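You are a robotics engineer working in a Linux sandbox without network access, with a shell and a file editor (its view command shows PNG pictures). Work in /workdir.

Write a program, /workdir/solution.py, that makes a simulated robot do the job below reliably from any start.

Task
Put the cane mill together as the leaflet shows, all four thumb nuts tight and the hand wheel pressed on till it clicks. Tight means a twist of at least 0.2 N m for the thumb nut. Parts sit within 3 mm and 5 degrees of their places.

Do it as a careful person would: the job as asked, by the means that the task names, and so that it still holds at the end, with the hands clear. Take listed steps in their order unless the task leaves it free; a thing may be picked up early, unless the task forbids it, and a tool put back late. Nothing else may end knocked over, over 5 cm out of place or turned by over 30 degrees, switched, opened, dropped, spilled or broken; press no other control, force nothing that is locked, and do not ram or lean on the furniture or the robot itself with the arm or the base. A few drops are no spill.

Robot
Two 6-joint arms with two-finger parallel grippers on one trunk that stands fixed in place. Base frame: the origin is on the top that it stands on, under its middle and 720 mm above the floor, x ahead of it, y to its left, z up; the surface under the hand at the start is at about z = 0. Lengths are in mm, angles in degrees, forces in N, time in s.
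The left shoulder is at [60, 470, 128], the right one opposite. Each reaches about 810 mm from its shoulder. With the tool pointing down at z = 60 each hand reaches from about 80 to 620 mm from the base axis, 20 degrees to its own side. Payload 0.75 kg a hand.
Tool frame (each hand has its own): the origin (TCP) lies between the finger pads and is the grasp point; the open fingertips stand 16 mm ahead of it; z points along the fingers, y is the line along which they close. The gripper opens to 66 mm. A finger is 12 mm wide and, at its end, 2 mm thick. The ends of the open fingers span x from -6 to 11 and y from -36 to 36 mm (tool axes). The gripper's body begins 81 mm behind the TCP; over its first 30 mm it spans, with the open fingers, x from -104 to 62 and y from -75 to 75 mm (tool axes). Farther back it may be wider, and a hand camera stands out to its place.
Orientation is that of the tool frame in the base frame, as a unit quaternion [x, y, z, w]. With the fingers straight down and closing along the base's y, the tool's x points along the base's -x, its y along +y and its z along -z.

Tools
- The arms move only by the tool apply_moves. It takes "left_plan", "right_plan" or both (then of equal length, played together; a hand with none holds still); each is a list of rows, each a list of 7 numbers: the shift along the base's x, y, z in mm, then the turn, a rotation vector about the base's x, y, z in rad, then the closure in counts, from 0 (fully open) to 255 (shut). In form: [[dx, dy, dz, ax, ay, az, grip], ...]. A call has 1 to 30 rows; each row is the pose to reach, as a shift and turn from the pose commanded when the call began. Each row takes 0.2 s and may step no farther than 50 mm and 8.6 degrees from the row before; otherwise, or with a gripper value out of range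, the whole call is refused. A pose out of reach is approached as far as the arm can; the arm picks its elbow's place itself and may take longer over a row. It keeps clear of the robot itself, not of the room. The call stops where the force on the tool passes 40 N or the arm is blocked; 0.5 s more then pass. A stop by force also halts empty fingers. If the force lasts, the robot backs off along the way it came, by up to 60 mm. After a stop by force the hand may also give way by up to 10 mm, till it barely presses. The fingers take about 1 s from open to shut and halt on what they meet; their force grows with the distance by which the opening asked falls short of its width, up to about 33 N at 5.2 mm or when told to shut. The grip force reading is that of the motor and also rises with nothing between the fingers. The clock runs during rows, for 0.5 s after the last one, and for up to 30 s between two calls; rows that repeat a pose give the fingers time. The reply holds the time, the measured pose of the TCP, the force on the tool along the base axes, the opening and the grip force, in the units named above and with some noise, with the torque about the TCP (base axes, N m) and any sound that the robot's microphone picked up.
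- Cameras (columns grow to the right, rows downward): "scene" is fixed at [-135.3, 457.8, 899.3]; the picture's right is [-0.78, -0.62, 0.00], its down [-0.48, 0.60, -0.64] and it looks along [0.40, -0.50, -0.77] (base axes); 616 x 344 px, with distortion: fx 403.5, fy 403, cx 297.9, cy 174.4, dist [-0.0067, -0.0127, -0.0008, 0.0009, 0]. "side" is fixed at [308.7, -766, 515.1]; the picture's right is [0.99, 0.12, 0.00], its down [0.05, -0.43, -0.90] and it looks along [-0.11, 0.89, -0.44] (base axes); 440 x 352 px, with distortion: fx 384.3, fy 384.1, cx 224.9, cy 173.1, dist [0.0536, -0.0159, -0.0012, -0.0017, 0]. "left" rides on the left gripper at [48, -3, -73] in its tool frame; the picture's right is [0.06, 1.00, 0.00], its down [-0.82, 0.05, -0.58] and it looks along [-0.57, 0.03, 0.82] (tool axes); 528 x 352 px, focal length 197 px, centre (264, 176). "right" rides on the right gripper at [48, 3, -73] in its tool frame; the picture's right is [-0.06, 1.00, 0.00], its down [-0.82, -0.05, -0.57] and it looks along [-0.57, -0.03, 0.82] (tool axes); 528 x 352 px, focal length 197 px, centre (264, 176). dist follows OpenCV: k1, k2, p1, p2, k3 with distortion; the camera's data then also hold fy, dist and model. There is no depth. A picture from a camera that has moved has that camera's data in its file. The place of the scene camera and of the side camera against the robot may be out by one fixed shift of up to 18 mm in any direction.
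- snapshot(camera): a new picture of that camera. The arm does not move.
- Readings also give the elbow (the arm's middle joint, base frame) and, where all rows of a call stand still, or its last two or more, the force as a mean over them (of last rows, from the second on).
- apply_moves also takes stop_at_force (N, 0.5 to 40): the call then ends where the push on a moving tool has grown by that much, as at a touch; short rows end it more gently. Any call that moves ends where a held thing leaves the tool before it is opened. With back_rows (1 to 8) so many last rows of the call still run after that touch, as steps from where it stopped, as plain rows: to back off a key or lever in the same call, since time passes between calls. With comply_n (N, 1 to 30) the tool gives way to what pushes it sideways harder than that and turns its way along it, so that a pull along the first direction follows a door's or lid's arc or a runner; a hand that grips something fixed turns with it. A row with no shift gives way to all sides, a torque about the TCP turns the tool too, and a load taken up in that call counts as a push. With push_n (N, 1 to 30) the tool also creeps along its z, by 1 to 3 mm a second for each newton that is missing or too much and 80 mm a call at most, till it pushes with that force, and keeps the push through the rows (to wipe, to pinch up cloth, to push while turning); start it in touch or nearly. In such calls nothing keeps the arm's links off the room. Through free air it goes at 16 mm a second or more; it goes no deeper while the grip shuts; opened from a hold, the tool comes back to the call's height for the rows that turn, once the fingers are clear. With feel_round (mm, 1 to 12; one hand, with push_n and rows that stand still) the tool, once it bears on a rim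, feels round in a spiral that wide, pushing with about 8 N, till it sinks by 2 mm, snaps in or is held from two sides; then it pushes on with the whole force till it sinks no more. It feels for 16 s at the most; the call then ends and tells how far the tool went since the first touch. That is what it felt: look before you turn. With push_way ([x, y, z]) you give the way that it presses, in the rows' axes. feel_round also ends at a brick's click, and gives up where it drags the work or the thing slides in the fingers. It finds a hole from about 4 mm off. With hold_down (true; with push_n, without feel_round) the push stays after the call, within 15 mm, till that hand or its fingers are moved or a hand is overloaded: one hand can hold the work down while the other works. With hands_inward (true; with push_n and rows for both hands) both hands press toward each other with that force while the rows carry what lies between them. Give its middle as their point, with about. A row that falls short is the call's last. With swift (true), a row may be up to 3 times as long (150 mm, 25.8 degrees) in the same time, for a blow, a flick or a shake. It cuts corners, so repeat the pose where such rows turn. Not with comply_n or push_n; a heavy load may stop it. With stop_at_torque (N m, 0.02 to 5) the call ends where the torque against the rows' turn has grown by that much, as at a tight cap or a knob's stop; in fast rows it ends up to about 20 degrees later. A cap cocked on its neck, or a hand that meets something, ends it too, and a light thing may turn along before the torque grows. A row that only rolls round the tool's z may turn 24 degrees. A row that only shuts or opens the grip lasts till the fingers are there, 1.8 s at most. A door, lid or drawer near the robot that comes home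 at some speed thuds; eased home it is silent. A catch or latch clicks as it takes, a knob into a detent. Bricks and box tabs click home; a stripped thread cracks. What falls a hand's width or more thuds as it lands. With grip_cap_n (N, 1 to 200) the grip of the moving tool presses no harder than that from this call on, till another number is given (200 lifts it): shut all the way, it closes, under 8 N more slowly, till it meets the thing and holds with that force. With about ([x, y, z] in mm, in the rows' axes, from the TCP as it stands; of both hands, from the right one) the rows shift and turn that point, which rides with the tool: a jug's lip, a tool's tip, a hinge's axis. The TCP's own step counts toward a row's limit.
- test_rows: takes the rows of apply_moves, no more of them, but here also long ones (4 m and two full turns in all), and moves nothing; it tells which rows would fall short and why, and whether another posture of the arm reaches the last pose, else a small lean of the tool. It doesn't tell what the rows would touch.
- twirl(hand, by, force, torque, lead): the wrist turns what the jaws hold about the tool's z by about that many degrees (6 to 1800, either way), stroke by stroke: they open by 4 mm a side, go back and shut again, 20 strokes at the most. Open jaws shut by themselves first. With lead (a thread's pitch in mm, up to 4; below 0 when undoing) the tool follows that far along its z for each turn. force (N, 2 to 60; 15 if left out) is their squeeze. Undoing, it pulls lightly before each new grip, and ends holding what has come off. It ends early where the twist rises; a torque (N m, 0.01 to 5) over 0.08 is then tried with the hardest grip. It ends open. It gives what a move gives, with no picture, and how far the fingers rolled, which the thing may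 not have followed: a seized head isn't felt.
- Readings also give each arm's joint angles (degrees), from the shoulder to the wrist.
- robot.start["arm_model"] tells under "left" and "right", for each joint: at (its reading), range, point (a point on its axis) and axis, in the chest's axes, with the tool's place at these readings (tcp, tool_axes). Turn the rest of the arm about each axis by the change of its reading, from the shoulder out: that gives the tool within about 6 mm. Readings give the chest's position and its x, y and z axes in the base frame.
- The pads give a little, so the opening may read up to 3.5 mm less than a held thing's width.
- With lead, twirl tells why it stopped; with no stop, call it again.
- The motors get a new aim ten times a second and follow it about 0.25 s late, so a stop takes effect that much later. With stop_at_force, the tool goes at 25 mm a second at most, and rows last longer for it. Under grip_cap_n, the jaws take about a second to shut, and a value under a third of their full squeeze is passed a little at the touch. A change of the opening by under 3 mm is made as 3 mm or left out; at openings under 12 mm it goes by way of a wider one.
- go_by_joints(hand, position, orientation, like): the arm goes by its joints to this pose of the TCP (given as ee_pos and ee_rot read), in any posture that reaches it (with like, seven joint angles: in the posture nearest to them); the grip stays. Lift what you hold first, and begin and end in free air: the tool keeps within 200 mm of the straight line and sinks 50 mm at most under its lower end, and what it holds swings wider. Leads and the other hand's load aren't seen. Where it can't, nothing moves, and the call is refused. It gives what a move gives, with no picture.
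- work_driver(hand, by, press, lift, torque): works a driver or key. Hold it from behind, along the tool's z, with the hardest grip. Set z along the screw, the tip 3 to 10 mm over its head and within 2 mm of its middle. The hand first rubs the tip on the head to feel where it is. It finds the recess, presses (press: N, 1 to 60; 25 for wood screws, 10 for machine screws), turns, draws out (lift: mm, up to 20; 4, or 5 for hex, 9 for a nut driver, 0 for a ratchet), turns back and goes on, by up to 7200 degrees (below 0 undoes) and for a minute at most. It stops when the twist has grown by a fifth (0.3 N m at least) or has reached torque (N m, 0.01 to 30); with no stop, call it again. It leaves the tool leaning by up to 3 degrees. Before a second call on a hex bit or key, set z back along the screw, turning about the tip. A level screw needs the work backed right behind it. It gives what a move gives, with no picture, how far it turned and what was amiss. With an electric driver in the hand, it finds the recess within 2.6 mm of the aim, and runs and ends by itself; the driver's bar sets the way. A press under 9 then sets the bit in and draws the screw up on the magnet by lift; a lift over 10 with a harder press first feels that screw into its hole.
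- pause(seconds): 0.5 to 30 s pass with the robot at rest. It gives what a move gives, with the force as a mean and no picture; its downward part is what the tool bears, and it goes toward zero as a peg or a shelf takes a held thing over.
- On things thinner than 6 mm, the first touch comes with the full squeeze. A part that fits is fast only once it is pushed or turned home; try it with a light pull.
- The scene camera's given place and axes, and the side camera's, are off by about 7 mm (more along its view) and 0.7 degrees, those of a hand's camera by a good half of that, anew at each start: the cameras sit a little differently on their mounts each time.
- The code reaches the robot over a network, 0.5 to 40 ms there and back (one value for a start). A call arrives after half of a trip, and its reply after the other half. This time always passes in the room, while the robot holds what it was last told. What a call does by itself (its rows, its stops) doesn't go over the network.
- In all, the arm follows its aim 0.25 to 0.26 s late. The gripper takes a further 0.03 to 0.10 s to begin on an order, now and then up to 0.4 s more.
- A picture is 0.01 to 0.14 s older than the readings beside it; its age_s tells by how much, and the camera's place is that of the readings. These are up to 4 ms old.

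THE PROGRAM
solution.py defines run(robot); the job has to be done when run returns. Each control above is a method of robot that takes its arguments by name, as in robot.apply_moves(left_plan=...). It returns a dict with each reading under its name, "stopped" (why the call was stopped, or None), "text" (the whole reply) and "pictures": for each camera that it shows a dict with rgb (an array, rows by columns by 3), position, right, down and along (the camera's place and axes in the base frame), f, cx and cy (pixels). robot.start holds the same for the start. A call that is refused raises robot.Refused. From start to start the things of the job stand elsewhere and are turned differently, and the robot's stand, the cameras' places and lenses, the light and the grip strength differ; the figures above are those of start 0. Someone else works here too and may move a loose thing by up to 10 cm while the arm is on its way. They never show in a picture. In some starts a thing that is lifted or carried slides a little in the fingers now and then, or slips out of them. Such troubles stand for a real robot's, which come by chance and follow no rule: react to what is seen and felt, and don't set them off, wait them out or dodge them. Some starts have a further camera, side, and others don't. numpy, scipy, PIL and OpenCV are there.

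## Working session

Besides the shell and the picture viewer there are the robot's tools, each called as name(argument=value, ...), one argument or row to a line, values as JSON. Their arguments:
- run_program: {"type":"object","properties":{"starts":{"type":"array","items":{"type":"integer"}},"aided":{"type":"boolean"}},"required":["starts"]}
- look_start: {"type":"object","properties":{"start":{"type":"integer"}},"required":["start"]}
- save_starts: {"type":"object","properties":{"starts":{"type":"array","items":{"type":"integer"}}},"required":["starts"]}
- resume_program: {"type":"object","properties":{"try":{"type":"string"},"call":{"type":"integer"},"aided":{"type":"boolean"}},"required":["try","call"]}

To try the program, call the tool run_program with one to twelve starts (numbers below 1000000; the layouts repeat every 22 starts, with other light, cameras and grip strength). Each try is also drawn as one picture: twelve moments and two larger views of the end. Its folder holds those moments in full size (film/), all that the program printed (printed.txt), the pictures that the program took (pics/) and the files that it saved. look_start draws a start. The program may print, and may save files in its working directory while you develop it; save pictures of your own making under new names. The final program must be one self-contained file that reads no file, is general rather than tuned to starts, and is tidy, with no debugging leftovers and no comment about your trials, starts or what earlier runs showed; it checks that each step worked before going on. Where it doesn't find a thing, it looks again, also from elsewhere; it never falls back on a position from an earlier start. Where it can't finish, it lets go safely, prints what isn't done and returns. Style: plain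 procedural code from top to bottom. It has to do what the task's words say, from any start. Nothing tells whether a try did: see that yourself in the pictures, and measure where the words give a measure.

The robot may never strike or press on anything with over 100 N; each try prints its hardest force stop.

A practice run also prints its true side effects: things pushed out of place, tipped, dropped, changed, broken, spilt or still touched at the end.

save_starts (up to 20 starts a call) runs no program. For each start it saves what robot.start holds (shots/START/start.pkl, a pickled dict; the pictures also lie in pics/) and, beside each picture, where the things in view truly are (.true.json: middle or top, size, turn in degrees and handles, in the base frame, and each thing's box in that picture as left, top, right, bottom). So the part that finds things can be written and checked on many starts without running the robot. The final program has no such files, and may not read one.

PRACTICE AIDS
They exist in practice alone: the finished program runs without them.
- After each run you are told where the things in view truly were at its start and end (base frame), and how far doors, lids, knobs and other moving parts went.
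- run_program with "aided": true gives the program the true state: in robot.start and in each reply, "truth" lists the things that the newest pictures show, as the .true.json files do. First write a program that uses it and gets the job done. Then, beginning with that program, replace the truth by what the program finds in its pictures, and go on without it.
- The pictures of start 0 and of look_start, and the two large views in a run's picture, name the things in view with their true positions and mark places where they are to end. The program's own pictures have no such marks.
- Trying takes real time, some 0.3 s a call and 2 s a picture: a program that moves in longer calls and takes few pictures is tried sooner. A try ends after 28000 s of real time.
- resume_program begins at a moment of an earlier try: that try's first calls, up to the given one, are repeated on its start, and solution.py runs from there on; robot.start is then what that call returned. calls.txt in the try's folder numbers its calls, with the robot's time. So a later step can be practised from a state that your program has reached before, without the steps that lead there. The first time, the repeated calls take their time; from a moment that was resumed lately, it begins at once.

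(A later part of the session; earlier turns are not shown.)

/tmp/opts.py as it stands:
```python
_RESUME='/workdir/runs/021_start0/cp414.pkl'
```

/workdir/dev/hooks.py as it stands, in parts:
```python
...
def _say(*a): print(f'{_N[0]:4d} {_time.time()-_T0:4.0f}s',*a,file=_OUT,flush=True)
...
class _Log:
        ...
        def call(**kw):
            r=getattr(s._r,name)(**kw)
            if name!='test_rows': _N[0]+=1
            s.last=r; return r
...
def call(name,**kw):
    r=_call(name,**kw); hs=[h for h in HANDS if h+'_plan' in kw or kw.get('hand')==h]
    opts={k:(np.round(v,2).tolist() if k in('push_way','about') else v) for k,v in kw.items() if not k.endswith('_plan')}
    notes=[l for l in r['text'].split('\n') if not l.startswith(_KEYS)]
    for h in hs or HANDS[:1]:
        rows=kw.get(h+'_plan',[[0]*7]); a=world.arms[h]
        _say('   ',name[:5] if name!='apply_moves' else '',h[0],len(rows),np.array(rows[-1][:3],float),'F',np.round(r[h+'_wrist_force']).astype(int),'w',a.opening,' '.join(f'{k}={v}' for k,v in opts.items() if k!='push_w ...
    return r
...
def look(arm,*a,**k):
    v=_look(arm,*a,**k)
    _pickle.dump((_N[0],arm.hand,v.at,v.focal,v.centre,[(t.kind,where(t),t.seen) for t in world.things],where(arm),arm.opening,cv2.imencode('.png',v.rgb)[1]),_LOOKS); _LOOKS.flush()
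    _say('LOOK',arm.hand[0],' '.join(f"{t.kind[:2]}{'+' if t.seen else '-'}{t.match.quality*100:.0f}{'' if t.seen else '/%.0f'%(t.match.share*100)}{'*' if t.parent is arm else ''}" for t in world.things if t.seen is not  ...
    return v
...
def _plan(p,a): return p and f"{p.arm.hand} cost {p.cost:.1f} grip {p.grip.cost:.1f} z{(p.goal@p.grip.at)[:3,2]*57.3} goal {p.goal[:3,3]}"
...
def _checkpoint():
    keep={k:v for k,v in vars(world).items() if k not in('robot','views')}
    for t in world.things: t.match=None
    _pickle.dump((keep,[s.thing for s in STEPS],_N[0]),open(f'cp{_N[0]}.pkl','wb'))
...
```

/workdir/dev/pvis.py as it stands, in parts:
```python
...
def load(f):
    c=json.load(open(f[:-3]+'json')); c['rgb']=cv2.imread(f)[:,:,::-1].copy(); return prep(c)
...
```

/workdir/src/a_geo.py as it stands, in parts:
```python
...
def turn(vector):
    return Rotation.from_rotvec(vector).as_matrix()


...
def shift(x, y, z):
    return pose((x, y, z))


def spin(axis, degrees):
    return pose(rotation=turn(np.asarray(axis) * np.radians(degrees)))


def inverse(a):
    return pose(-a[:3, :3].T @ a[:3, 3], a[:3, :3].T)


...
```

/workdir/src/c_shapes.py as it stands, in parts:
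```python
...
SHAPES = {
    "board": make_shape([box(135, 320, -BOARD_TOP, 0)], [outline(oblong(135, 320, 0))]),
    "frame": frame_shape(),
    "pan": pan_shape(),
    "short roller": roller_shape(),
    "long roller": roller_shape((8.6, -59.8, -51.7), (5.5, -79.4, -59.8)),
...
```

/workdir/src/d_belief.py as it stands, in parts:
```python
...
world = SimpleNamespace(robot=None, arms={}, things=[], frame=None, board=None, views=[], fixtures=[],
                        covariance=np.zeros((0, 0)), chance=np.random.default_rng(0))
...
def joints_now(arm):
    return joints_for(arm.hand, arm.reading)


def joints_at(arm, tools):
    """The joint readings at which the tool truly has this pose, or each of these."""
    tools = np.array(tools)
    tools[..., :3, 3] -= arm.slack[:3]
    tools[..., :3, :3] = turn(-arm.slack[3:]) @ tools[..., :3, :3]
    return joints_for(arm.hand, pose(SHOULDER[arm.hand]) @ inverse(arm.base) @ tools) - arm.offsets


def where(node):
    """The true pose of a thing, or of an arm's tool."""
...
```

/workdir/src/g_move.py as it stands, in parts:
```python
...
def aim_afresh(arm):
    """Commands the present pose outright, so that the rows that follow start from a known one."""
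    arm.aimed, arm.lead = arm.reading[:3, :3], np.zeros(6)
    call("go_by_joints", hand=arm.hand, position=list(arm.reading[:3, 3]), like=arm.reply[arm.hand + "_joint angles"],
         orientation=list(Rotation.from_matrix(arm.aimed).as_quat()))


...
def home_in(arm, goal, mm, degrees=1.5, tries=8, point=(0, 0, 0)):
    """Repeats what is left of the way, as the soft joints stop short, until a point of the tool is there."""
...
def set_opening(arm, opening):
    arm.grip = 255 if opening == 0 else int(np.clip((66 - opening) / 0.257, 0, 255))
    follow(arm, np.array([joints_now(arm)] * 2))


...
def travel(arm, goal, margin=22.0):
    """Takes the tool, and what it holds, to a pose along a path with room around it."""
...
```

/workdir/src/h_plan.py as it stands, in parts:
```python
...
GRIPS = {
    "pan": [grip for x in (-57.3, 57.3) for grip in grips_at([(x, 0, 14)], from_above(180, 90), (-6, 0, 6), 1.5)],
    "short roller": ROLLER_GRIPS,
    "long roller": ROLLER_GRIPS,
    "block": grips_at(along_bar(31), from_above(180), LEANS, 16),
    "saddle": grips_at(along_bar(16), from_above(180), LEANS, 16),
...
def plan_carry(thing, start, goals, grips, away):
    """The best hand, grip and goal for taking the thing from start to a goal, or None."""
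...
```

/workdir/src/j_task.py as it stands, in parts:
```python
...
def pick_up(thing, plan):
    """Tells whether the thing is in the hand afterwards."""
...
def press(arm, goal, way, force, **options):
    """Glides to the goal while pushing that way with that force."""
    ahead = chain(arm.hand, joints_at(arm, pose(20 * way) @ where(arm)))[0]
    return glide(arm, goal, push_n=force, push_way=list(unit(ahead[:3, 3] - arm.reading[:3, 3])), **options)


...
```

```bash
cd /workdir && cat src/g_move.py src/h_plan.py
```

```text
# ---------------------------------------------------------------- moving

FOREARM_SHAPE = make_shape([rod(34, -FOREARM, 20)])
TABLE = make_shape([box((-200, 800), 800, -8, 0)])
TRUNK = make_shape([rod(52, 0, 500)])
LEAFLET = make_shape([box((378, 600), (-260, 300), 0, 205),
                      prism(oblong((382, 600), (-225, 265), 200), oblong((478, 600), (-225, 265), 470))])
CRADLE = make_shape([box(23, 22, 0, 8)])


def arm_bodies(arm, joints, opening):
    """The gripper and the forearm as (shape, pose) pairs."""
    tool, points, axes = true_chain(arm, joints)
    forearm = pose(points[3], np.column_stack([np.cross(axes[4], axes[3]), axes[4], axes[3]]))
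    return [(gripper_shape(round(opening)), tool), (FOREARM_SHAPE, forearm)]


def held_by(arm):
    return [thing for thing in world.things if thing.parent is arm]


def obstacles(arm=None, but=None):
    """What stands in the way, as (shape, pose) pairs; for an arm, the other arm too."""
    bodies = [(shape, np.eye(4)) for shape in (TABLE, TRUNK, LEAFLET)] + world.fixtures
    bodies += [(thing.shape, where(thing)) for thing in world.things if thing is not but and not is_arm(thing.parent)]
    for other in world.arms.values():
        if arm is not None and other is not arm:
            bodies += arm_bodies(other, joints_now(other), other.opening)
    return bodies


def rooms(bodies, others, enough):
    """The free distance from the bodies to each of the others, up to enough."""
    out = np.full(len(others), float(enough))
    middles = np.array([place(at, shape.middle) for shape, at in others])
    radii = np.array([shape.radius for shape, _ in others])
    for shape, at in bodies:
        within = place(inverse(at), middles)
        outside = np.linalg.norm(within - np.clip(within, shape.low, shape.high), axis=1)
        for index in np.flatnonzero(outside < radii + enough):
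            out[index] = room_between((shape, at), others[index], out[index])
    return out


def call(name, **arguments):
    reply = getattr(world.robot, name)(**arguments)
    take_readings(reply)
    return reply


def friction_play(arm):
    """How far each joint's aim has to lead before the joint follows."""
    reach = np.linalg.norm((arm.reading[:3, 3] - SHOULDER[arm.hand])[:2])
    return np.radians([0.3, reach / 600, 0.2 + reach / 1200, 0.05, 0.17, 0.25])


def follow(arm, path, **options):
    """Plays joint angles from the present ones on, leading the friction. Tells whether it ran to its end."""
    play, before, leads = friction_play(arm), joints_now(arm), [arm.lead]
    for change in np.diff(path, axis=0):
        leads.append(np.clip(leads[-1] + 10 * change, -play, play))
    aim = pose(chain(arm.hand, path[0] + arm.lead)[0][:3, 3], arm.aimed)
    sag = joints_for(arm.hand, aim) - path[0] - arm.lead
    aims = [aim] + [chain(arm.hand, joints)[0] for joints in (path + sag + leads)[1:]]
    for first in range(0, len(aims) - 1, 30):
        rows = [[*gap(aims[first], later), arm.grip] for later in aims[first + 1:first + 31]]
        arm.reply = call("apply_moves", **{arm.hand + "_plan": rows}, **options)
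        if arm.reply["stopped"] or "out of reach" in arm.reply["text"]:
            arm.aimed, arm.lead = arm.reading[:3, :3], np.zeros(6)
            return False
    arm.aimed, moved = aims[-1][:3, :3], joints_now(arm) - before
    arm.lead = np.clip(leads[-1] + (3 * moved if "push_n" in options else path[-1] - path[0] - moved), -play, play)
    return True


def aim_afresh(arm):
    """Commands the present pose outright, so that the rows that follow start from a known one."""
    arm.aimed, arm.lead = arm.reading[:3, :3], np.zeros(6)
    call("go_by_joints", hand=arm.hand, position=list(arm.reading[:3, 3]), like=arm.reply[arm.hand + "_joint angles"],
         orientation=list(Rotation.from_matrix(arm.aimed).as_quat()))


def glide(arm, goal, pace=12.0, **options):
    """Moves the tool straight to a pose, pace mm a row."""
    start = where(arm)
    mm, degrees = apart(start, goal)
    shares = np.linspace(0, 1, 2 + int(max(mm / pace, degrees / 4)))
    return follow(arm, joints_at(arm, [nudge(start, share * gap(start, goal)) for share in shares]), **options)


def home_in(arm, goal, mm, degrees=1.5, tries=8, point=(0, 0, 0)):
    """Repeats what is left of the way, as the soft joints stop short, until a point of the tool is there."""
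    for _ in range(tries):
        off = np.linalg.norm(place(where(arm), point) - place(goal, point))
        if off < mm and apart(where(arm), goal)[1] < degrees:
            return True
        if not glide(arm, goal):
            return False
    return False


def set_opening(arm, opening):
    arm.grip = 255 if opening == 0 else int(np.clip((66 - opening) / 0.257, 0, 255))
    follow(arm, np.array([joints_now(arm)] * 2))


def joint_path(arm, corners):
    """Joint angles along straight runs between the corners, eased at both ends, one for each row."""
    fine = np.vstack([np.linspace(a, b, 12)[:-1] for a, b in zip(corners, corners[1:])] + corners[-1:])
    tools = [chain(arm.hand, joints)[0] for joints in fine]
    rows = np.cumsum([0] + [np.max(np.array(apart(a, b)) / [28, 6.5]) + 1e-6 for a, b in zip(tools, tools[1:])])
    shares = np.linspace(0, 1, int(1.25 * rows[-1]) + 3)
    marks = rows[-1] * (shares - 0.2 * np.sin(2 * np.pi * shares) / (2 * np.pi))
    return np.column_stack([np.interp(marks, rows, angles) for angles in fine.T])


def detours(start, end):
    """Lists of corners from start to end: straight, then with the arm raised, then at random."""
    raised = np.radians([0, -1, 0, 0, 1, 0])
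    yield [start, end]
    for first, last in sorted(itertools.product((0, 8, 16, 28), repeat=2), key=sum)[1:]:
        yield [start, start + first * raised, end + last * raised, end]
    for _ in range(200):
        scatter = np.radians(world.chance.normal(0, [8, 12, 12, 5, 12, 30], (2, 6)))
        yield [start, start + 12 * raised + scatter[0], end + 12 * raised + scatter[1], end]


def travel(arm, goal, margin=22.0):
    """Takes the tool, and what it holds, to a pose along a path with room around it."""
    others, loads = obstacles(arm), held_by(arm)

    def room(joints):
        bodies = arm_bodies(arm, joints, arm.opening)
        return rooms(bodies + [(load.shape, bodies[0][1] @ load.local) for load in loads], others, margin)

    start, end = joints_now(arm), joints_at(arm, goal)
    needed = np.minimum(room(start), room(end)) - 3
    for corners in detours(start, end):
        if any(np.isinf(strain(arm.hand, corner)) for corner in corners[1:-1]):
            continue
        path = joint_path(arm, corners)
        order = world.chance.permutation(2 * len(path) - 1)
        if all((room((path[index // 2] + path[(index + 1) // 2]) / 2) >= needed).all() for index in order):
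            return follow(arm, path)
    raise RuntimeError(f"the {arm.hand} hand finds no free path")


def rest_pose(arm):
    return shift(210, SIDE[arm.hand] * 380, 230) @ DOWN


def park(arm):
    travel(arm, rest_pose(arm))
# ---------------------------------------------------------------- choosing grips

ABOVE = 50.0


def grips_at(points, facings, leans, width, pinch=PINCH):
    """Tool poses in a part's axes that pinch it at the points; the first point and no lean cost least."""
    return [SimpleNamespace(at=pose(point) @ facing @ spin(Y, lean) @ inverse(pose(pinch)), width=width,
                            cost=(lean / 22) ** 2 + np.linalg.norm(np.subtract(point, points[0])) / 25)
            for point, facing, lean in itertools.product(points, facings, leans)]


def from_above(every, first=0):
    return [spin(Z, yaw) @ DOWN for yaw in range(first, 360, every)]


def along_bar(z):
    return [(x, 0, z) for x in (0, -10, 10, -20, 20)]


LEANS = range(-32, 33, 8)
ROLLER_GRIPS = grips_at([(0, 0, z) for z in (5, -5, 13)], [spin(Z, yaw) @ spin(Y, 90) @ spin(Z, flip)
                        for yaw in range(0, 360, 10) for flip in (0, 180)], (-20, -10, 0, 10, 20), 37.8)
GRIPS = {
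    "pan": [grip for x in (-57.3, 57.3) for grip in grips_at([(x, 0, 14)], from_above(180, 90), (-6, 0, 6), 1.5)],
    "short roller": ROLLER_GRIPS,
    "long roller": ROLLER_GRIPS,
    "block": grips_at(along_bar(31), from_above(180), LEANS, 16),
    "saddle": grips_at(along_bar(16), from_above(180), LEANS, 16),
    "cover": grips_at([(0, 0, 12.5)], from_above(30), LEANS, 16.7),
    "nut": grips_at([(0, 0, 10.5)], from_above(20), LEANS, 25.7),
    "wheel": grips_at([(0, 0, 19)], from_above(18), (0,), 27.8),
}


def strain_along(arm, tools, away):
    """The strain of reaching each of the tool poses from that far away."""
    tilt = np.degrees(np.arccos(np.clip(-tools[..., 2, 2], -1, 1))) if away[2] else 0
    return sum(strain(arm.hand, joints_at(arm, at)) for at in (tools, pose(away) @ tools)) / 2 + (tilt / 30) ** 2


def crowding(arm, tool, away, opening, others):
    """A cost for how close the arm comes to the others on that way to a pose; infinite if it would touch."""
    free = np.min([rooms(arm_bodies(arm, joints_at(arm, pose(share * away) @ tool), opening), others, 12)
                   for share in (0, 0.2, 0.5, 1)], axis=0)
    return np.inf if free.min() < 1 else ((12 - free) ** 2).sum() / 30


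def carry_costs(starts, goals, grips, away):
    """The cost of each hand, grip, start and goal, before obstacles are counted."""
    holds = np.array([grip.at for grip in grips])[:, None]
    return np.array([strain_along(arm, np.array(starts) @ holds, ABOVE * Z)[:, :, None]
                     + strain_along(arm, np.array(goals) @ holds, away)[:, None]
                     for arm in world.arms.values()]) + np.array([grip.cost for grip in grips])[:, None, None]


def plan_carry(thing, start, goals, grips, away):
    """The best hand, grip and goal for taking the thing from start to a goal, or None."""
    costs, others = carry_costs([start], goals, grips, away)[:, :, 0], obstacles(but=thing)
    best, lifting = None, {}
    for index in np.argsort(costs, axis=None)[:150]:
        hand, which, goal = np.unravel_index(index, costs.shape)
        arm, grip, cost = world.arms[HANDS[hand]], grips[which], costs[hand, which, goal]
        if cost >= (best.cost - 0.3 if best else np.inf):
            break
        if (hand, which) not in lifting:
            lifting[hand, which] = crowding(arm, start @ grip.at, ABOVE * Z, grip.width + 20,
                                            others + [(thing.shape, start)])
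        cost += lifting[hand, which]
        if cost < (best.cost if best else np.inf):
            cost += crowding(arm, goals[goal] @ grip.at, away, grip.width + 6, others)
        if cost < (best.cost if best else np.inf):
            best = SimpleNamespace(arm=arm, grip=grip, goal=goals[goal], cost=cost)
    return best


def plan_stopover(thing, goals, grips, away):
    """A plan for putting the thing down on the board at a spot from which it can go to a goal, or None."""
    board, others = where(world.board), obstacles(but=thing)
    lying = spin(Z, 0) @ RESTS[thing.kind][0]
    lying[2, 3] = -place(lying, thing.shape.skin)[:, 2].min()
    yaws = [0] if thing.kind == "nut" else range(0, 180, 30)
    spots = [board @ shift(x, y, 0) @ spin(Z, yaw) @ lying
             for x in range(-90, 91, 15) for y in range(-240, 241, 15) for yaw in yaws]
    spots = [spot for spot in spots if rooms([(thing.shape, shift(0, 0, 8) @ spot)], others, 7.5).min() > 7]
    costs = (carry_costs([where(thing)], spots, GRIPS[thing.kind], ABOVE * Z).min(axis=(0, 1, 2))
             + carry_costs(spots, goals, grips, away).min(axis=(0, 1, 3))
             + [apart(spot, where(thing))[0] / 400 for spot in spots])
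    best = None
    for index in np.argsort(costs)[:25]:
        if costs[index] >= (best.cost - 1 if best else np.inf):
            break
        first = plan_carry(thing, where(thing), [spots[index]], GRIPS[thing.kind], ABOVE * Z)
        second = first and plan_carry(thing, spots[index], goals, grips, away)
        if second and (best is None or first.cost + second.cost < best.cost):
            best, first.cost = first, first.cost + second.cost
    return best
```

```bash
cd /workdir && cat src/i_find.py src/j_task.py dev/hooks.py dev/mk.sh dev/build.py dev/tr.py dev/see.py; cat /tmp/x3.py
```

```text
# ---------------------------------------------------------------- finding the parts

KIT = ("wheel", "cover", "saddle", "saddle", "nut", "nut", "nut", "nut", "pan", "short roller", "short roller",
       "block", "block")
VIEWPOINTS = ((200, 170, 230, -65, 10), (290, 170, 210, -120, 5), (230, 270, 140, -85, 0),
              (185, 240, 150, 0, -14), (210, 190, 150, 80, -5), (190, 90, 225, -15, -14))


def viewpoint(arm, x, y, z, yaw, pitch):
    side = SIDE[arm.hand]
    return shift(x, side * y, z) @ spin(Z, side * yaw) @ spin(Y, -pitch) @ DOWN


def find_frame(arm, view):
    found = search("frame", [view], [], spread([8, 8, 10], [3, 3, 7]))
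    if found:
        world.frame = add_thing("frame", settled("frame", found.at), resting_doubt("frame", 30, 10))
        fuse(arm, world.frame, found.match)
        world.board = add_thing("board", where(world.frame) @ shift(-45, 0, 0), spread([8, 8, 0.05], [0.02, 0.02, 1.5]))


def fresh(views):
    """The views, with their places worked out from what is now known of the arms."""
    for view in views:
        view.at = true_chain(view.arm, view.joints)[0] @ view.arm.mount
    return views


def survey():
    for arm in world.arms.values():
        for spot in VIEWPOINTS:
            travel(arm, viewpoint(arm, *spot))
            view = look(arm)
            if world.frame is None:
                find_frame(arm, view)
        park(arm)
    views = fresh(world.views)
    for kind in KIT:
        found = search(kind, views, world.things)
        if found is None:
            raise RuntimeError(f"no {kind} is to be seen")
        add_thing(kind, settled(kind, found.at), resting_doubt(kind, 2, 2))
    rollers = [thing for thing in world.things if thing.kind == "short roller"]
    steel = [view.colours["steel"] for view in views]
    longer = max(rollers, key=lambda roller: painted(
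        views, steel, place(where(roller), np.outer(range(-76, -55, 2), Z))).mean())
    longer.kind, longer.shape = "long roller", SHAPES["long roller"]
    for roller in rollers:
        world.fixtures.append((CRADLE, pose([*where(roller)[:2, 3], BOARD_TOP], where(world.board)[:3, :3])))
# ---------------------------------------------------------------- handling

def use(arm):
    """Gets the other arm out of the way."""
    for other in world.arms.values():
        if other is not arm and apart(where(other), rest_pose(other))[0] > 40:
            park(other)


def pick_up(thing, plan):
    """Tells whether the thing is in the hand afterwards."""
    arm, grip = plan.arm, plan.grip

    def over(height):
        return shift(0, 0, height) @ where(thing) @ grip.at

    use(arm)
    set_opening(arm, grip.width + 20)
    travel(arm, over(ABOVE))
    look(arm)
    if not thing.seen:
        return False
    home_in(arm, over(22), 3)
    look(arm)
    if not thing.seen:
        return False
    home_in(arm, over(8), 2, point=PINCH)
    home_in(arm, over(0), 1.3, point=PINCH)
    set_opening(arm, 0)
    thing.grip = grip
    attach(thing, arm, spread(1.5, 2.5))
    glide(arm, shift(0, 0, ABOVE) @ where(arm))
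    look(arm)
    return thing.seen


def let_go(arm, thing, parent, away, doubt, seat=None):
    set_opening(arm, arm.opening + 12)
    attach(thing, parent, doubt)
    if seat is not None:
        thing.local = seat
    start = where(arm)
    for share in (0.15, 0.4, 1):
        glide(arm, pose(share * away) @ start)
    look(arm)


def press(arm, goal, way, force, **options):
    """Glides to the goal while pushing that way with that force."""
    ahead = chain(arm.hand, joints_at(arm, pose(20 * way) @ where(arm)))[0]
    return glide(arm, goal, push_n=force, push_way=list(unit(ahead[:3, 3] - arm.reading[:3, 3])), **options)


def make_step(name, kind, seat, turns, entry, drop=0.0):
    return SimpleNamespace(name=name, kind=kind, seats=[seat @ spin(Z, turn) for turn in turns], entry=entry, drop=drop,
                           thing=None)


LYING = spin(X, -90)
STEPS = [make_step("juice pan", "pan", shift(0, 0, BASE_TOP), (0, 180), 143),
         make_step("short roller", "short roller", shift(0, 0, CHEEK_TOP) @ LYING, range(0, 360, 10), 108),
         make_step("right block", "block", shift(0, -40, CHEEK_TOP), (0, 180), 87, 4),
         make_step("left block", "block", shift(0, 40, CHEEK_TOP), (0, 180), 87, 4),
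         make_step("long roller", "long roller", shift(0, 0, 117) @ LYING, range(0, 360, 10), 66),
         make_step("left saddle", "saddle", shift(0, 40, 117), (0, 180), 45, 10),
         make_step("right saddle", "saddle", shift(0, -40, 117), (0, 180), 45, 10),
         make_step("cover", "cover", shift(0, 0, 141), (0, 180), 21)]


def set_down(thing, plan):
    arm = plan.arm

    def over(height):
        return shift(0, 0, height) @ plan.goal @ inverse(thing.local)

    travel(arm, over(ABOVE))
    look(arm)
    for height, mm in ((20, 3), (8, 2), (0, 1.5)):
        home_in(arm, over(height), mm, tries=4)
    let_go(arm, thing, None, ABOVE * Z, resting_doubt(thing.kind, 2, 3))


def fit(step):
    frame = where(world.frame)
    goals, away = [frame @ shift(0, 0, step.drop) @ seat for seat in step.seats], (step.entry + 12 - step.drop) * Z
    thing = min((thing for thing in world.things if thing.kind == step.kind and thing.parent is None),
                key=lambda thing: apart(where(thing), goals[0])[0])
    grips = GRIPS[step.kind]
    plan = plan_carry(thing, where(thing), goals, grips, away)
    if plan is None:
        plan = plan_stopover(thing, goals, grips, away)
        if plan is None:
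            raise RuntimeError("no plan")
        if not pick_up(thing, plan):
            raise RuntimeError("pick")
        set_down(thing, plan)
        plan = plan_carry(thing, where(thing), goals, grips, away)
    seat, arm = shift(0, 0, -step.drop) @ inverse(frame) @ plan.goal, plan.arm
    if not pick_up(thing, plan):
        raise RuntimeError("pick")

    def over(height):
        return where(world.frame) @ shift(0, 0, height) @ seat @ inverse(thing.local)

    def height():
        return (inverse(where(world.frame)) @ where(thing))[2, 3] - seat[2, 3]

    point = thing.local[:3, 3]
    travel(arm, over(step.entry + 15))
    look(arm)
    home_in(arm, over(step.entry + 7), 2.5, point=point)
    look(arm)
    if step.kind in ("block", "saddle", "cover"):
        for attempt in range(16):
            if height() < step.entry - 5:
                break
            press(arm, over(max(height() - 3, step.entry - 5)), -Z, 5)
        else:
            raise RuntimeError("entry")
    for attempt in range(20):
        left = height() - step.drop
        if left < 1.5:
            break
        glide(arm, over(height() - min(left, max(14 if left > 20 else 0, 0.6 * left + 1))))
    look(arm)
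    let_go(arm, thing, world.frame, away, spread([1.5, 1.5, 3], 2), seat)
    step.thing = thing


def run(robot):
    world.robot = robot
    for hand in HANDS:
        add_arm(hand, robot.start)
    for arm in world.arms.values():
        x, y, z = arm.reading[:3, 3]
        glide(arm, pose([min(x, 240), y, max(z, 250)], arm.reading[:3, :3]), 25)
    for arm in world.arms.values():
        park(arm)
    survey()
    assemble()


def assemble():
    for step in STEPS:
        if step.thing is None:
            fit(step)
    for arm in world.arms.values():
        park(arm)
import pickle as _pickle, time as _time, sys as _sys, os as _os
np.set_printoptions(precision=1, suppress=True, linewidth=200)
_N=[0]; _T0=_time.time(); _OUT=open('trace.txt','w'); _LOOKS=open('looks.pkl','wb')
def _say(*a): print(f'{_N[0]:4d} {_time.time()-_T0:4.0f}s',*a,file=_OUT,flush=True)
def _rel(t):
    T=inverse(where(world.frame))@where(t)
    if t.kind in('nut','wheel') or 'roller' in t.kind: return f'{T[:3,3]} ax{np.degrees(T[:3,2])}'
    return f'{T[:3,3]} t{np.degrees(T[:2,2])} y{(np.degrees(np.arctan2(T[1,0],T[0,0]))+90)%180-90:.1f}'
def _held():
    return ' '.join(f'{t.kind[:2]}{_rel(t)}' for t in world.things if is_arm(t.parent))
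class _Log:
    def __init__(s,robot): s._r=robot; s.start=robot.start; s.Refused=robot.Refused
    def __getattr__(s,name):
        def call(**kw):
            r=getattr(s._r,name)(**kw)
            if name!='test_rows': _N[0]+=1
            s.last=r; return r
        return call
_KEYS=('clock','left','right','chest')
_call=call
def call(name,**kw):
    r=_call(name,**kw); hs=[h for h in HANDS if h+'_plan' in kw or kw.get('hand')==h]
    opts={k:(np.round(v,2).tolist() if k in('push_way','about') else v) for k,v in kw.items() if not k.endswith('_plan')}
    notes=[l for l in r['text'].split('\n') if not l.startswith(_KEYS)]
    for h in hs or HANDS[:1]:
        rows=kw.get(h+'_plan',[[0]*7]); a=world.arms[h]
        _say('   ',name[:5] if name!='apply_moves' else '',h[0],len(rows),np.array(rows[-1][:3],float),'F',np.round(r[h+'_wrist_force']).astype(int),'w',a.opening,' '.join(f'{k}={v}' for k,v in opts.items() if k!='push_way'),_held() or where(a)[:3,3],'!' if r['stopped'] or notes else '',r['stopped'] or '',' | '.join(notes))
    return r
_look=look
def look(arm,*a,**k):
    v=_look(arm,*a,**k)
    _pickle.dump((_N[0],arm.hand,v.at,v.focal,v.centre,[(t.kind,where(t),t.seen) for t in world.things],where(arm),arm.opening,cv2.imencode('.png',v.rgb)[1]),_LOOKS); _LOOKS.flush()
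    _say('LOOK',arm.hand[0],' '.join(f"{t.kind[:2]}{'+' if t.seen else '-'}{t.match.quality*100:.0f}{'' if t.seen else '/%.0f'%(t.match.share*100)}{'*' if t.parent is arm else ''}" for t in world.things if t.seen is not None),_held())
    return v
def _wrap(name,show=lambda r,a:''):
    if name not in globals(): return
    f=globals()[name]
    def g(*a,**k):
        t=_time.time(); r=f(*a,**k); _say(name.upper(),f'{_time.time()-t:.1f}s',show(r,a)); return r
    globals()[name]=g
def _plan(p,a): return p and f"{p.arm.hand} cost {p.cost:.1f} grip {p.grip.cost:.1f} z{(p.goal@p.grip.at)[:3,2]*57.3} goal {p.goal[:3,3]}"
_wrap('plan_stopover',_plan)
_wrap('search',lambda r,a:f'{a[0]} '+(f'{r.quality:.2f} {r.at[:3,3]} {r.at[:3,2]}' if r else 'none'))
_wrap('pick_up',lambda r,a:f'{r} {a[0].kind} {_plan(a[1],0)} slip {gap(inverse(a[1].grip.at),a[0].local)*[1,1,1,57.3,57.3,57.3]}')
_wrap('let_go',lambda r,a:f'{a[1].kind} {a[1].seen} {_rel(a[1])} frame {where(world.frame)[:3,3]}')
def _checkpoint():
    keep={k:v for k,v in vars(world).items() if k not in('robot','views')}
    for t in world.things: t.match=None
    _pickle.dump((keep,[s.thing for s in STEPS],_N[0]),open(f'cp{_N[0]}.pkl','wb'))
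_fit=fit
def fit(step,*a):
    _checkpoint(); _say('STEP',step.name)
    if globals().get('_STOP')==step.name: raise SystemExit
    return _fit(step,*a)
_run=run
def run(robot):
    robot=_Log(robot)
    try:
        if globals().get('_RESUME'):
            keep,things,_N[0]=_pickle.load(open(_RESUME,'rb')); vars(world).update(keep); world.robot=robot
            for s,t in zip(STEPS,things): s.thing=t
            for t in world.things: t.shape=SHAPES[t.kind]
            assemble()
        else: _run(robot)
        _checkpoint()
    except SystemExit: pass
    except Exception:
        import traceback; e=_sys.exc_info(); _say('ERROR',repr(e[1]),[f'{f.name}:{f.lineno}' for f in traceback.extract_tb(e[2]) if f.name!='g'])
    _say('END')
#!/bin/bash
# usage: mk.sh [checkpoint|-] [stop step]
cd /workdir; : > /tmp/opts.py
[ -n "$1" ] && [ "$1" != - ] && echo "_RESUME='/workdir/runs/$1'" >> /tmp/opts.py
[ -n "$2" ] && echo "_STOP='$2'" >> /tmp/opts.py
python3 dev/build.py dev/hooks.py /tmp/opts.py $3 && python3 -m py_compile solution.py && rm -rf __pycache__
import glob,sys
def build(extra=(),out='/workdir/solution.py'):
    parts=[open(f).read().strip('\n') for f in sorted(glob.glob('/workdir/src/?_*.py'))]+[open(f).read() for f in extra]
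    open(out,'w').write('\n\n\n'.join(parts)+'\n')
if __name__=='__main__': build(sys.argv[1:])
# tr.py run [from to [level]] : level 0 events, 1 +looks, 2 all
import sys,re
run=sys.argv[1]; a=sys.argv[2:]+[None]*3; lo,hi,lv=int(a[0] or 0),int(a[1] or 99999),int(a[2] or 0)
for l in open(f'/workdir/runs/{run}/trace.txt'):
    l=l.rstrip(); m=re.match(r' *(\d+) +(\d+)s (.*)',l)
    if m:
        if not lo<=int(m[1])<=hi: continue
        b=m[3]
        if b.startswith('    ') and lv<2 and '!' not in b: continue
        if b.startswith(('LOOK','SEARCH')) and lv<1: continue
        l=m[1]+(' '+m[2]+'s' if b.startswith(('STEP','END')) else '')+' '+b
    elif hi<9999: continue
    print(re.sub(r'\[ ','[',re.sub(r' +',' ',l)).replace('. ',' ').replace('.]',']').replace('-0 ','0 ')[:330])
# see.py run call,call,... [cols] [scale] [crop] : overlay of what was believed after these looks
from lib import *
def looks(run):
    out={}
    with open(f'/workdir/runs/{run}/looks.pkl','rb') as f:
        while True:
            try: r=pickle.load(f); out[r[0]]=r
            except Exception: return out
def pic(run,n,h):
    fs=sorted(glob.glob(f'/workdir/runs/{run}/pics/*_{h}.png'),key=lambda f:abs(int(os.path.basename(f).split('_')[0])-n-1))
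    return cv2.imread(fs[0])[:,:,::-1].copy()
def view_of(run,rec):
    n,h,at,f,c,things,tool,opening=rec[:8]; rgb=cv2.imdecode(rec[8],1)
    lab=cv2.cvtColor(cv2.GaussianBlur(rgb.astype("f4"),(0,0),0.6)/255,cv2.COLOR_RGB2Lab); w=lab*np.float32([1,1.3,1.3])
    v=SimpleNamespace(at=at,focal=f,centre=c,size=np.array(rgb.shape[1::-1]),rgb=rgb,lab=lab,colours=colour_maps(lab),dx=cv2.Scharr(w,-1,1,0,scale=1/32),dy=cv2.Scharr(w,-1,0,1,scale=1/32))
    v.edge_maps=edge_maps(v); v.fingers=silhouette(v,[p for _,p in finger_solids(opening,-1)+finger_solids(opening,1)],tool)
    return v
if __name__=='__main__':
    run=sys.argv[1]; L=looks(run); ims=[]; a=sys.argv[3:]+[None]*4; sc=float(a[1] or 1.5)
    for n in sys.argv[2].split(','):
        plain=n.endswith('p'); n=int(n.rstrip('p')); n=min(L,key=lambda k:abs(k-n)); v=view_of(run,L[n])
        im=draw(v,[] if plain else [(SHAPES[k],T) for k,T,_ in L[n][5]],sc)
        if a[2]: x0,y0,x1,y1=[int(float(t)*sc) for t in a[2].split(',')]; im=im[y0:y1,x0:x1].copy()
        cv2.putText(im,str(n),(4,16),0,0.6,(0,255,255),2); ims.append(im)
    if os.path.exists('/tmp/m.png'): os.remove('/tmp/m.png')
    mont(ims,int(a[0] or 2))
def assemble():
    arm=world.arms['left']; thing=held_by(arm)[0]; arm.aimed=arm.reading[:3,:3]
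    def show(tag):
        T=inverse(where(world.frame))@where(arm); r=world.robot.last
        _say(tag,T[:3,3],np.degrees(T[:2,2]),'q6',np.degrees(joints_now(arm))[5].round(),'Mz',r['left_moment'][2],'w',arm.opening,r['left_finger_force'])
    def roll(deg,dz=0,rate=20,**o):
        n=int(abs(deg)/rate)+1; ax=arm.aimed[:,2]
        arm.reply=call('apply_moves',left_plan=[[*(ax*dz*k/n),*(ax*np.radians(deg)*k/n),arm.grip] for k in range(1,n+1)],**o)
        arm.aimed=turn(ax*np.radians(deg))@arm.aimed; return not arm.reply['stopped']
    axis=where(world.frame)@shift(-27,40,0)
    def centre(z):
        T=inverse(axis)@where(arm); yaw=np.degrees(np.arctan2(-T[1,0],-T[0,0]))
        home_in(arm,axis@shift(0,0,z+19)@spin(Z,yaw)@DOWN,1.5,1.5,tries=5)
    roll(90,2); set_opening(arm,38)
    attach(thing,world.frame,spread([1.5,1.5,3],3)); look(arm); centre(190-19)
    aim_afresh(arm); show('fresh'); roll(-180); show('back'); roll(180); show('forth'); centre(thing.local[2,3]); roll(120)
    for i in range(14):
        roll(-280)
        if i<3: show('back')
        centre(thing.local[2,3]); set_opening(arm,0); done=not roll(280,1.0,stop_at_torque=0.15); show('rolled')
        if done: _checkpoint(); break
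        set_opening(arm,38)
        forget(thing.slot,spread([1,1,1.5],2)); look(arm); _say('NUT',_rel(thing))
```

```bash
cd /workdir && ls; ls runs; cat dev/lib.py; python3 dev/tr.py 020_start0 0 9999 0 | head -60; ls shots | head -40
```

```text
dev
pics
runs
shots
solution.py
src
start0
002_start1
003_start0
004_start0
005_start0
006_start0
007_start0
008_start0
008_start1
009_start0
010_start0
011_start0
011_start1
011_start2
011_start3
011_start4
011_start5
012_start0
012_start1
013_start0
014_start0
015_start1
016_start1
017_start0
018_start0
019_start0
020_start0
021_start0
022_start0
023_start0
import glob,os,sys,pickle,json,time
os.environ.setdefault('OPENBLAS_NUM_THREADS','1')
for _f in sorted(glob.glob('/workdir/src/?_*.py')): exec(compile(open(_f).read(),_f,'exec'))
np.set_printoptions(precision=2,suppress=True,linewidth=170)
def rlog(run):
    out=[]
    with open(f'/workdir/{run}/log.pkl','rb') as f:
        while True:
            try: out.append(pickle.load(f))
            except Exception: return out
def reset():
    world.arms={};world.things=[];world.frame=None;world.covariance=np.zeros((0,0))
def draw(view,items,sc=2,blinds=(),crop=None):
    im=cv2.resize(view.rgb[:,:,::-1],None,fx=sc,fy=sc,interpolation=cv2.INTER_CUBIC)
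    for i,(s,T) in enumerate(items):
        if not len(s.edges): continue
        P,_=edges_in_sight(view,s,T,[b for j,b in enumerate(items) if j!=i]+list(blinds))
        for p in project(view,place(T,P)):
            cv2.circle(im,(int(round(((p[0]+.5)*sc-.5)*4)),int(round(((p[1]+.5)*sc-.5)*4))),4,(255,0,255),-1,cv2.LINE_AA,2)
    return im[::-1,::-1].copy()
def mont(ims,cols,out='/tmp/m.png'):
    H=max(i.shape[0] for i in ims);W=max(i.shape[1] for i in ims)
    ims=[np.pad(i,((0,H-i.shape[0]),(0,W-i.shape[1]),(0,0))) for i in ims]
    while len(ims)%cols: ims.append(ims[0]*0)
    cv2.imwrite(out,np.vstack([np.hstack(ims[i:i+cols]) for i in range(0,len(ims),cols)]))
LIE=spin(X,-90)
LAY=[('frame',shift(45,0,0)),('board',shift(0,0,0)),('wheel',shift(-65,-255,0)),('cover',shift(78,-255,0)),('pan',shift(76,160,0)),('block',shift(80,290,0)),('block',shift(80,235,0)),('saddle',shift(75,-152,0)),('saddle',shift(-60,-152,0)),
     ('long roller',shift(-35.5,234.5,23.5)@LIE),('short roller',shift(-109.5,222,23.5)@LIE)]+[('nut',shift(-97,y,0)) for y in(90,30,-30,-90)]
def board_truth(s):
    for f in glob.glob(f'/workdir/shots/{s%22}/pics/*.true.json'):
        for t in json.load(open(f))['things']:
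            if t['name']=='cane mill board': return shift(*t['centre'][:2],12)@spin(Z,t['yaw']+90)
127 0s STEP right block
140 PICK_UP 7.9s True block left cost 7.3 grip 2.0 z[23.4 -1.3 -52.3] goal [267.4 -38.9 90.9] slip [-0.9 -0.1 -0.3 0 0.2 0.2]
159 LET_GO 6.1s block True [0.9 -40.2 76.6] t[-0.2 -0.1] y-0.7 frame [269.9 1 11.9]
159 28s STEP left block
174 PICK_UP 9.1s True block left cost 1.6 grip 0.5 z[8 -0.4 -56.7] goal [272.1 40.8 90.9] slip [-2.1 0 0.3 0 -1.8 0.6]
191 LET_GO 3.9s block True [0.2 40.4 76.1] t[-0.3 0.5] y0.2 frame [269.9 1.2 11.8]
191 54s STEP long roller
203 PICK_UP 7.4s True long roller left cost 0.7 grip 0.0 z[10 -0.5 -56.4] goal [269.8 1.1 128.8] slip [-0.4 0 -1 0.1 0.2 -0.1]
219 LET_GO 2.9s long roller True [-0.3 3.7 117.5] ax[0.2 57.3 -0.3] frame [269.9 1.2 11.8]
219 73s STEP left saddle
219 PLAN_STOPOVER 14.5s right cost 12.7 grip 2.5 z[-13.6 27.1 -48.6] goal [188.7 156.2 11.9]
236 PICK_UP 13.6s True saddle right cost 12.7 grip 2.5 z[-13.6 27.1 -48.6] goal [188.7 156.2 11.9] slip [1.6 0.1 -0.7 -0.1 -0.1 0.2]
251 LET_GO 1.8s saddle True [-90.5 152.1 -2.3] t[-0.2 0.1] y-60.2 frame [269.9 1 11.8]
268 PICK_UP 8.6s True saddle left cost 4.6 grip 0.8 z[0 0 -57.3] goal [272.2 41.1 138.8] slip [-5.8 -0.2 -3.5 0.1 -0.1 0.4]
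288 LET_GO 2.3s saddle True [-0.4 40.7 117.8] t[0.3 -0.2] y0.1 frame [269.8 0.9 11.8]
288 134s STEP right saddle
303 PICK_UP 9.0s True saddle right cost 3.5 grip 0.9 z[-7.9 0.5 -56.7] goal [267.4 -39.2 138.7] slip [1.5 -0.2 -1.9 0 0.2 0.6]
324 LET_GO 4.9s saddle True [-1.2 -39.5 117.3] t[0 -0.3] y-0.0 frame [269.8 0.9 11.8]
324 159s STEP cover
339 PICK_UP 10.3s True cover right cost 3.8 grip 0.0 z[0 0 -57.3] goal [269.8 0.9 152.8] slip [1 0.1 -1.6 -0.1 0.3 -0.5]
356 LET_GO 2.3s cover True [-0.5 -0.9 141.9] t[-0.3 -0.2] y-0.2 frame [269.8 0.9 11.8]
358 183s END
0
1
10
11
12
13
14
16
17
18
19
2
3
4
5
6
7
9
```

View /workdir/start0/pics/000_scene.png

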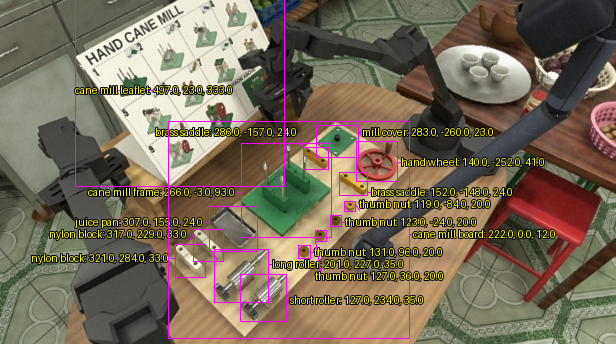

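```bash
cd /workdir && ls pics | head; ls runs/023_start0 | head -20; ls runs/003_start0/pics | head -30; python3 dev/tr.py 023_start0 470 9999 2 | tail -22; cat shots/0/pics/*scene*.true.json | python3 -c "
import json,sys
d=json.load(sys.stdin)
for t in d['things']:
    if 'wheel' in t['name'] or 'long' in t['name'] or 'frame' in t['name']: print(t)
"
```

```text
calls.txt
cp491.pkl
film
film.png
looks.pkl
pics
printed.txt
solution.py
trace.txt
000_left.json
000_left.png
000_right.json
000_right.png
000_scene.json
000_scene.png
000_side.json
000_side.png
004_right.json
004_right.png
007_right.json
007_right.png
009_right.json
009_right.png
011_right.json
011_right.png
013_right.json
013_right.png
015_right.json
015_right.png
018_right.json
018_right.png
020_right.json
020_right.png
022_right.json
022_right.png
476 l 1 [0.3 3.5 -5.2] F [3 -8 2] w 38.0 [245.5 41 180.4]
477 l 1 [0 0 -0] F [1 -6 0] w 25.0 [245.1 41.4 180.3]
478 l 15 [0 -0.1 -1 ] F [2 -7 0] w 24.1 stop_at_torque=0.15 [246.7 41.3 179.4]
478 rolled [-25.7 39.3 167.6] [0.3 -0.8] q6 147.0 Mz 0.06 w 24.1 32.7
479 l 1 [0 0 0] F [2 -4 0] w 38.0 [246.5 42.2 178.8]
480 LOOK l fr+76 bo+82 co+57 nu+81 nu+74 nu+78
480 NUT [-26.5 39.9 147.8] ax[1 -0.8 57.3]
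481 l 15 [0 0 -0] F [2 -4 1] w 38.0 [246.4 42.5 179.1]
482 l 1 [0 0 -0] F [1 -2 0] w 25.4 [245.7 42.9 179.1]
483 l 15 [0 -0.1 -1 ] F [0 -4 2] w 24.1 stop_at_torque=0.15 [245.8 42.1 178.3]
483 rolled [-26.6 40 166.4] [0.1 -0.6] q6 147.0 Mz 0.1 w 24.1 32.8
484 l 1 [0 0 0] F [1 -3 0] w 38.0 [245.8 42.1 178.3]
485 LOOK l fr+73 bo+82 co+61 nu+81 nu+76 nu+78
485 NUT [-26.6 40.1 146.7] ax[1 -1.5 57.3]
486 l 15 [0 0 -0] F [0 -3 0] w 38.0 [245.5 43 178.9]
487 l 1 [-2.5 -6.4 -8.1] F [-3 8 -3] w 38.0 [244.7 41.1 175.7]
488 l 1 [3 6.1 6.5] F [2 -6 0] w 38.0 [245 40.2 175.7]
489 l 1 [0.3 2 1.9] F [4 -9 2] w 38.0 [244.8 41.9 177.3]
490 l 1 [0 0 -0] F [5 -10 0] w 24.6 [245.4 41.9 177.6]
491 l 15 [0 0 -1] F [2 -1 2] w 24.1 stop_at_torque=0.15 [248.9 43.1 176.7] ! stopped in row 14 (left hand): the torque grew by the amount asked; the commanded pose is now the measured one stopped in row 14 (left hand): the torque grew by the amount asked; the commanded pose is now the measured one
491 rolled [-23.6 41.2 164.8] [0.5 -0.4] q6 102.0 Mz -0.28 w 24.1 32.9
491 93s END
{'name': 'cane mill frame', 'centre': [266.0, -3.0, 93.0], 'size': [190.0, 150.0, 161.0], 'yaw': -94.0, 'tilt': 0, 'foot_top_z': [12.0, 173.0], 'box': [241, 143, 331, 237]}
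{'name': 'long roller', 'centre': [201.0, 227.0, 35.0], 'size': [40.0, 40.0, 143.0], 'yaw': -4.0, 'tilt': 90, 'foot_top_z': [15.0, 55.0], 'box': [214, 249, 268, 302]}
{'name': 'hand wheel', 'centre': [140.0, -252.0, 41.0], 'size': [115.0, 112.0, 58.0], 'yaw': -94.0, 'tilt': 0, 'foot_top_z': [12.0, 70.0], 'box': [356, 141, 397, 181]}
```

```bash
cd /workdir && python3 - <<'E'
s=open('dev/hooks.py').read()
s=s.replace("""            for t in world.things: t.shape=SHAPES[t.kind]
""","""            for t in world.things: t.shape=SHAPES[t.kind]
            for a in world.arms.values():
                a.reply=robot.start
                if not hasattr(a,'aimed'): a.aimed=a.reading[:3,:3]
""")
open('dev/hooks.py','w').write(s)
E
cat > /tmp/x4.py <<'E'
def assemble():
    arm=world.arms['left']; arm.aimed=arm.reading[:3,:3]
    def show(tag):
        T=inverse(where(world.frame))@where(arm); r=world.robot.last
        _say(tag,T[:3,3],'q6',np.degrees(joints_now(arm))[5].round(1),'M',r['left_moment'],'w',arm.opening)
    def roll(deg,dz=0,rate=20,**o):
        n=int(abs(deg)/rate)+1; ax=arm.aimed[:,2]
        rows=[[*(ax*dz*k/n),*(ax*np.radians(deg)*k/n),arm.grip] for k in range(1,n+1)]
        arm.reply=call('apply_moves',left_plan=rows+rows[-1:]*2,**o)
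        arm.aimed=turn(ax*np.radians(deg))@arm.aimed; return not arm.reply['stopped']
    roll(0); show('still')
    for i in range(16):
        roll(4); show('step')
    set_opening(arm,38); show('open'); roll(-100); show('back'); roll(10); show('free'); set_opening(arm,0); show('shut')
    for i in range(12):
        roll(5); show('step')
    set_opening(arm,38); show('open')
E
dev/mk.sh 023_start0/cp491.pkl "" /tmp/x4.py
```

```text
(no output)
```

resume_program(
  try="023_start0",
  call=491,
)

```text
start 0: the program ran to its end; ended at 726 s after 34 calls; force stops 0; side effects: none; picture: runs/024_start0/film.png
truly, at the start (base frame, mm): cane mill frame middle [266.0, -3.0, 93.0], turned -94.0 degrees; short roller middle [127.0, 234.0, 35.0], turned -4.0 degrees; long roller middle [201.0, 227.0, 35.0], turned -4.0 degrees; juice pan middle [307.0, 155.0, 24.0], turned -94.0 degrees; nylon block middle [321.0, 284.0, 33.0], turned -94.0 degrees; brass saddle middle [286.0, -157.0, 24.0], turned -94.0 degrees; nylon block middle [317.0, 229.0, 33.0], turned -94.0 degrees; brass saddle middle [152.0, -148.0, 24.0], turned -94.0 degrees; mill cover middle [283.0, -260.0, 23.0], turned -94.0 degrees; thumb nut middle [131.0, 96.0, 20.0], turned -94.0 degrees; thumb nut middle [127.0, 36.0, 20.0], turned -94.0 degrees; thumb nut middle [123.0, -24.0, 20.0], turned -94.0 degrees; thumb nut middle [119.0, -84.0, 20.0], turned -94.0 degrees; hand wheel middle [140.0, -252.0, 41.0], turned -94.0 degrees; cane mill leaflet middle [497.0, 23.0, 333.0], turned -88.0 degrees; cane mill board middle [222.0, 0.0, 12.0], turned -94.0 degrees
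truly, at the end (base frame, mm): cane mill frame middle [263.0, 2.0, 93.0], turned -94.0 degrees; short roller middle [263.0, 7.0, 86.0], turned -4.0 degrees; long roller middle [262.0, -2.0, 128.0], turned -4.0 degrees; juice pan middle [263.0, 3.0, 44.0], turned -93.0 degrees; nylon block middle [265.0, 43.0, 108.0], turned -94.0 degrees; brass saddle middle [265.0, 43.0, 141.0], turned -94.0 degrees; nylon block middle [260.0, -37.0, 108.0], turned -94.0 degrees; brass saddle middle [260.0, -37.0, 141.0], turned -94.0 degrees; mill cover middle [262.0, 2.0, 164.0], turned -94.0 degrees; thumb nut middle [127.0, 101.0, 20.0], turned -94.0 degrees; thumb nut middle [239.0, 44.0, 165.0], turned -59.0 degrees; thumb nut middle [120.0, -19.0, 20.0], turned -94.0 degrees; thumb nut middle [116.0, -79.0, 20.0], turned -94.0 degrees; hand wheel middle [137.0, -247.0, 41.0], turned -94.0 degrees; cane mill board middle [218.0, 5.0, 12.0], turned -94.0 degrees; cane mill leaflet middle [497.0, 23.0, 333.0], turned -88.0 degrees
```

```bash
cd /workdir && python3 dev/tr.py 024_start0 0 9999 0 | sed 's/\] q6/] /' | head -50; grep -n "491\|490" runs/023_start0/calls.txt | head
```

```text
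492 still [-23.4 41.2 164.9]  101.9 M [0.19, 0.01, -0.21] w 23.9
493 step [-23.7 41.2 164.9]  104.5 M [-0.12, -0.11, 0.36] w 24.1
494 step [-23 41.3 164.9]  108.4 M [-0.17, -0.09, 0.38] w 24.1
495 step [-22.5 41.1 164.8]  112.6 M [-0.04, -0.11, 0.31] w 24.4
496 step [-21.1 40.5 164.9]  116.8 M [0.02, -0.16, 0.3] w 23.9
497 step [-20.4 40.1 165 ]  120.6 M [0.03, -0.12, 0.32] w 23.3
498 step [-19.6 39.2 165.1]  124.9 M [0.02, -0.13, 0.15] w 22.7
499 step [-18.7 38.3 164.9]  128.8 M [0.01, -0.23, 0.26] w 21.8
500 step [-18.3 37.4 165.2]  132.8 M [-0.12, -0.31, 0.33] w 21.6
501 step [-17.6 36.7 164.9]  136.7 M [0.22, -0.09, 0.36] w 21.0
502 step [-17 36.2 165.1]  140.6 M [0.26, -0.07, 0.41] w 20.6
503 l 3 [0 0 -0] F [3 -5 2] w 0.0 [260.6 40.2 177.6] ! stopped in row 3 (left hand): the held thing left the tool; the commanded pose is now the measured one stopped in row 3 (left hand): the held thing left the tool; the commanded pose is now the measured one
503 step [-11.8 39 165.8]  144.8 M [0.11, -0.03, 0.07] w 0.0
504 step [-12.6 38.8 165.9]  148.8 M [-0.05, -0.07, 0.08] w 0.0
505 step [-12.5 38.2 165.7]  152.7 M [-0.1, -0.13, 0.09] w 0.0
506 step [-12.5 37.9 165.8]  156.8 M [-0.08, 0.02, 0.08] w 0.0
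507 step [-12.6 37.4 166 ]  161.1 M [0.03, -0.07, 0.08] w 0.0
508 step [-12.5 37.1 166.1]  164.9 M [0.03, 0.03, 0.11] w 0.0
509 open [-1 45.8 166.1]  165.1 M [-0.08, -0.11, 0.1] w 37.8
510 back [-5.5 47.5 167.7]  64.5 M [-0.08, -0.03, -0.2] w 38.4
511 free [-5.1 43.6 167.6]  73.6 M [0.1, -0.04, 0.08] w 38.0
512 shut [-9.6 40.5 166.1]  73.8 M [0.06, -0.01, 0.01] w 0.0
513 step [-9.7 39.4 166 ]  78.3 M [0.1, -0.01, 0.08] w 0.0
514 step [-9.5 39.1 164.9]  83.8 M [0.07, 0.04, 0.09] w 0.0
515 step [-9.6 38.3 164.6]  88.7 M [0.02, -0.09, 0.1] w 0.0
516 step [-9.8 37.8 164.7]  93.9 M [0.11, -0.05, 0.09] w 0.0
517 step [-10.2 37 164.8]  98.8 M [0.03, -0.07, 0.08] w 0.0
518 step [-10.5 36.4 164.7]  103.9 M [0.14, 0.0, 0.13] w 0.0
519 step [-11.3 35.9 164.7]  109.0 M [0.1, -0.03, 0.09] w 0.0
520 step [-11.7 35.6 164.7]  113.9 M [0.02, 0.1, 0.11] w 0.0
521 step [-12.1 35.3 165 ]  119.2 M [0.13, -0.02, 0.08] w 0.0
522 step [-12.5 35 165 ]  124.0 M [-0.04, -0.01, 0.11] w 0.0
523 step [-13 34.6 165 ]  129.4 M [0.11, -0.02, 0.05] w 0.0
524 step [-13.4 34.6 164.9]  134.4 M [0.1, 0.07, 0.07] w 0.0
525 open [-14.1 37.9 165 ]  134.6 M [-0.12, 0.02, 0.09] w 38.0
525 121s END
490:490 682.8 s apply_moves
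491:491 686.1 s apply_moves
```

```bash
cd /workdir && cat > /tmp/x5.py <<'E'
def assemble():
    for a in world.arms.values(): aim_afresh(a)
    thing=[t for t in world.things if t.kind=='wheel'][0]; roller=[t for t in world.things if t.kind=='long roller'][0]
    frame=where(world.frame); way=frame[:3,1]
    seats=[shift(0,-59.8,117)@spin(X,90)@spin(Z,a) for a in range(0,360,18)]
    away=np.round(-45*way*[1,1,0],3)
    plan=plan_carry(thing,where(thing),[frame@s for s in seats],GRIPS['wheel'],away)
    _say('PLAN',_plan(plan,0),(plan.goal@plan.grip.at)[:3,0],np.degrees(joints_at(plan.arm,plan.goal@plan.grip.at)))
    seat,arm=inverse(frame)@plan.goal,plan.arm
    pick_up(thing,plan)
    def over(h): return where(world.frame)@shift(0,-h,0)@seat@inverse(thing.local)
    def height(): return seat[1,3]-(inverse(where(world.frame))@where(thing))[1,3]
    point=thing.local[:3,3]
    travel(arm,over(50)); look(arm)
    home_in(arm,over(35),2.5,point=point); look(arm)
    home_in(arm,over(24),1.5,point=point); look(arm)
    _checkpoint()
    for attempt in range(12):
        if height()<8: break
        press(arm,over(max(height()-3,8)),way,5)
    look(arm)
    _checkpoint()
E
dev/mk.sh 020_start0/cp358.pkl "" /tmp/x5.py
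```

```text
(no output)
```

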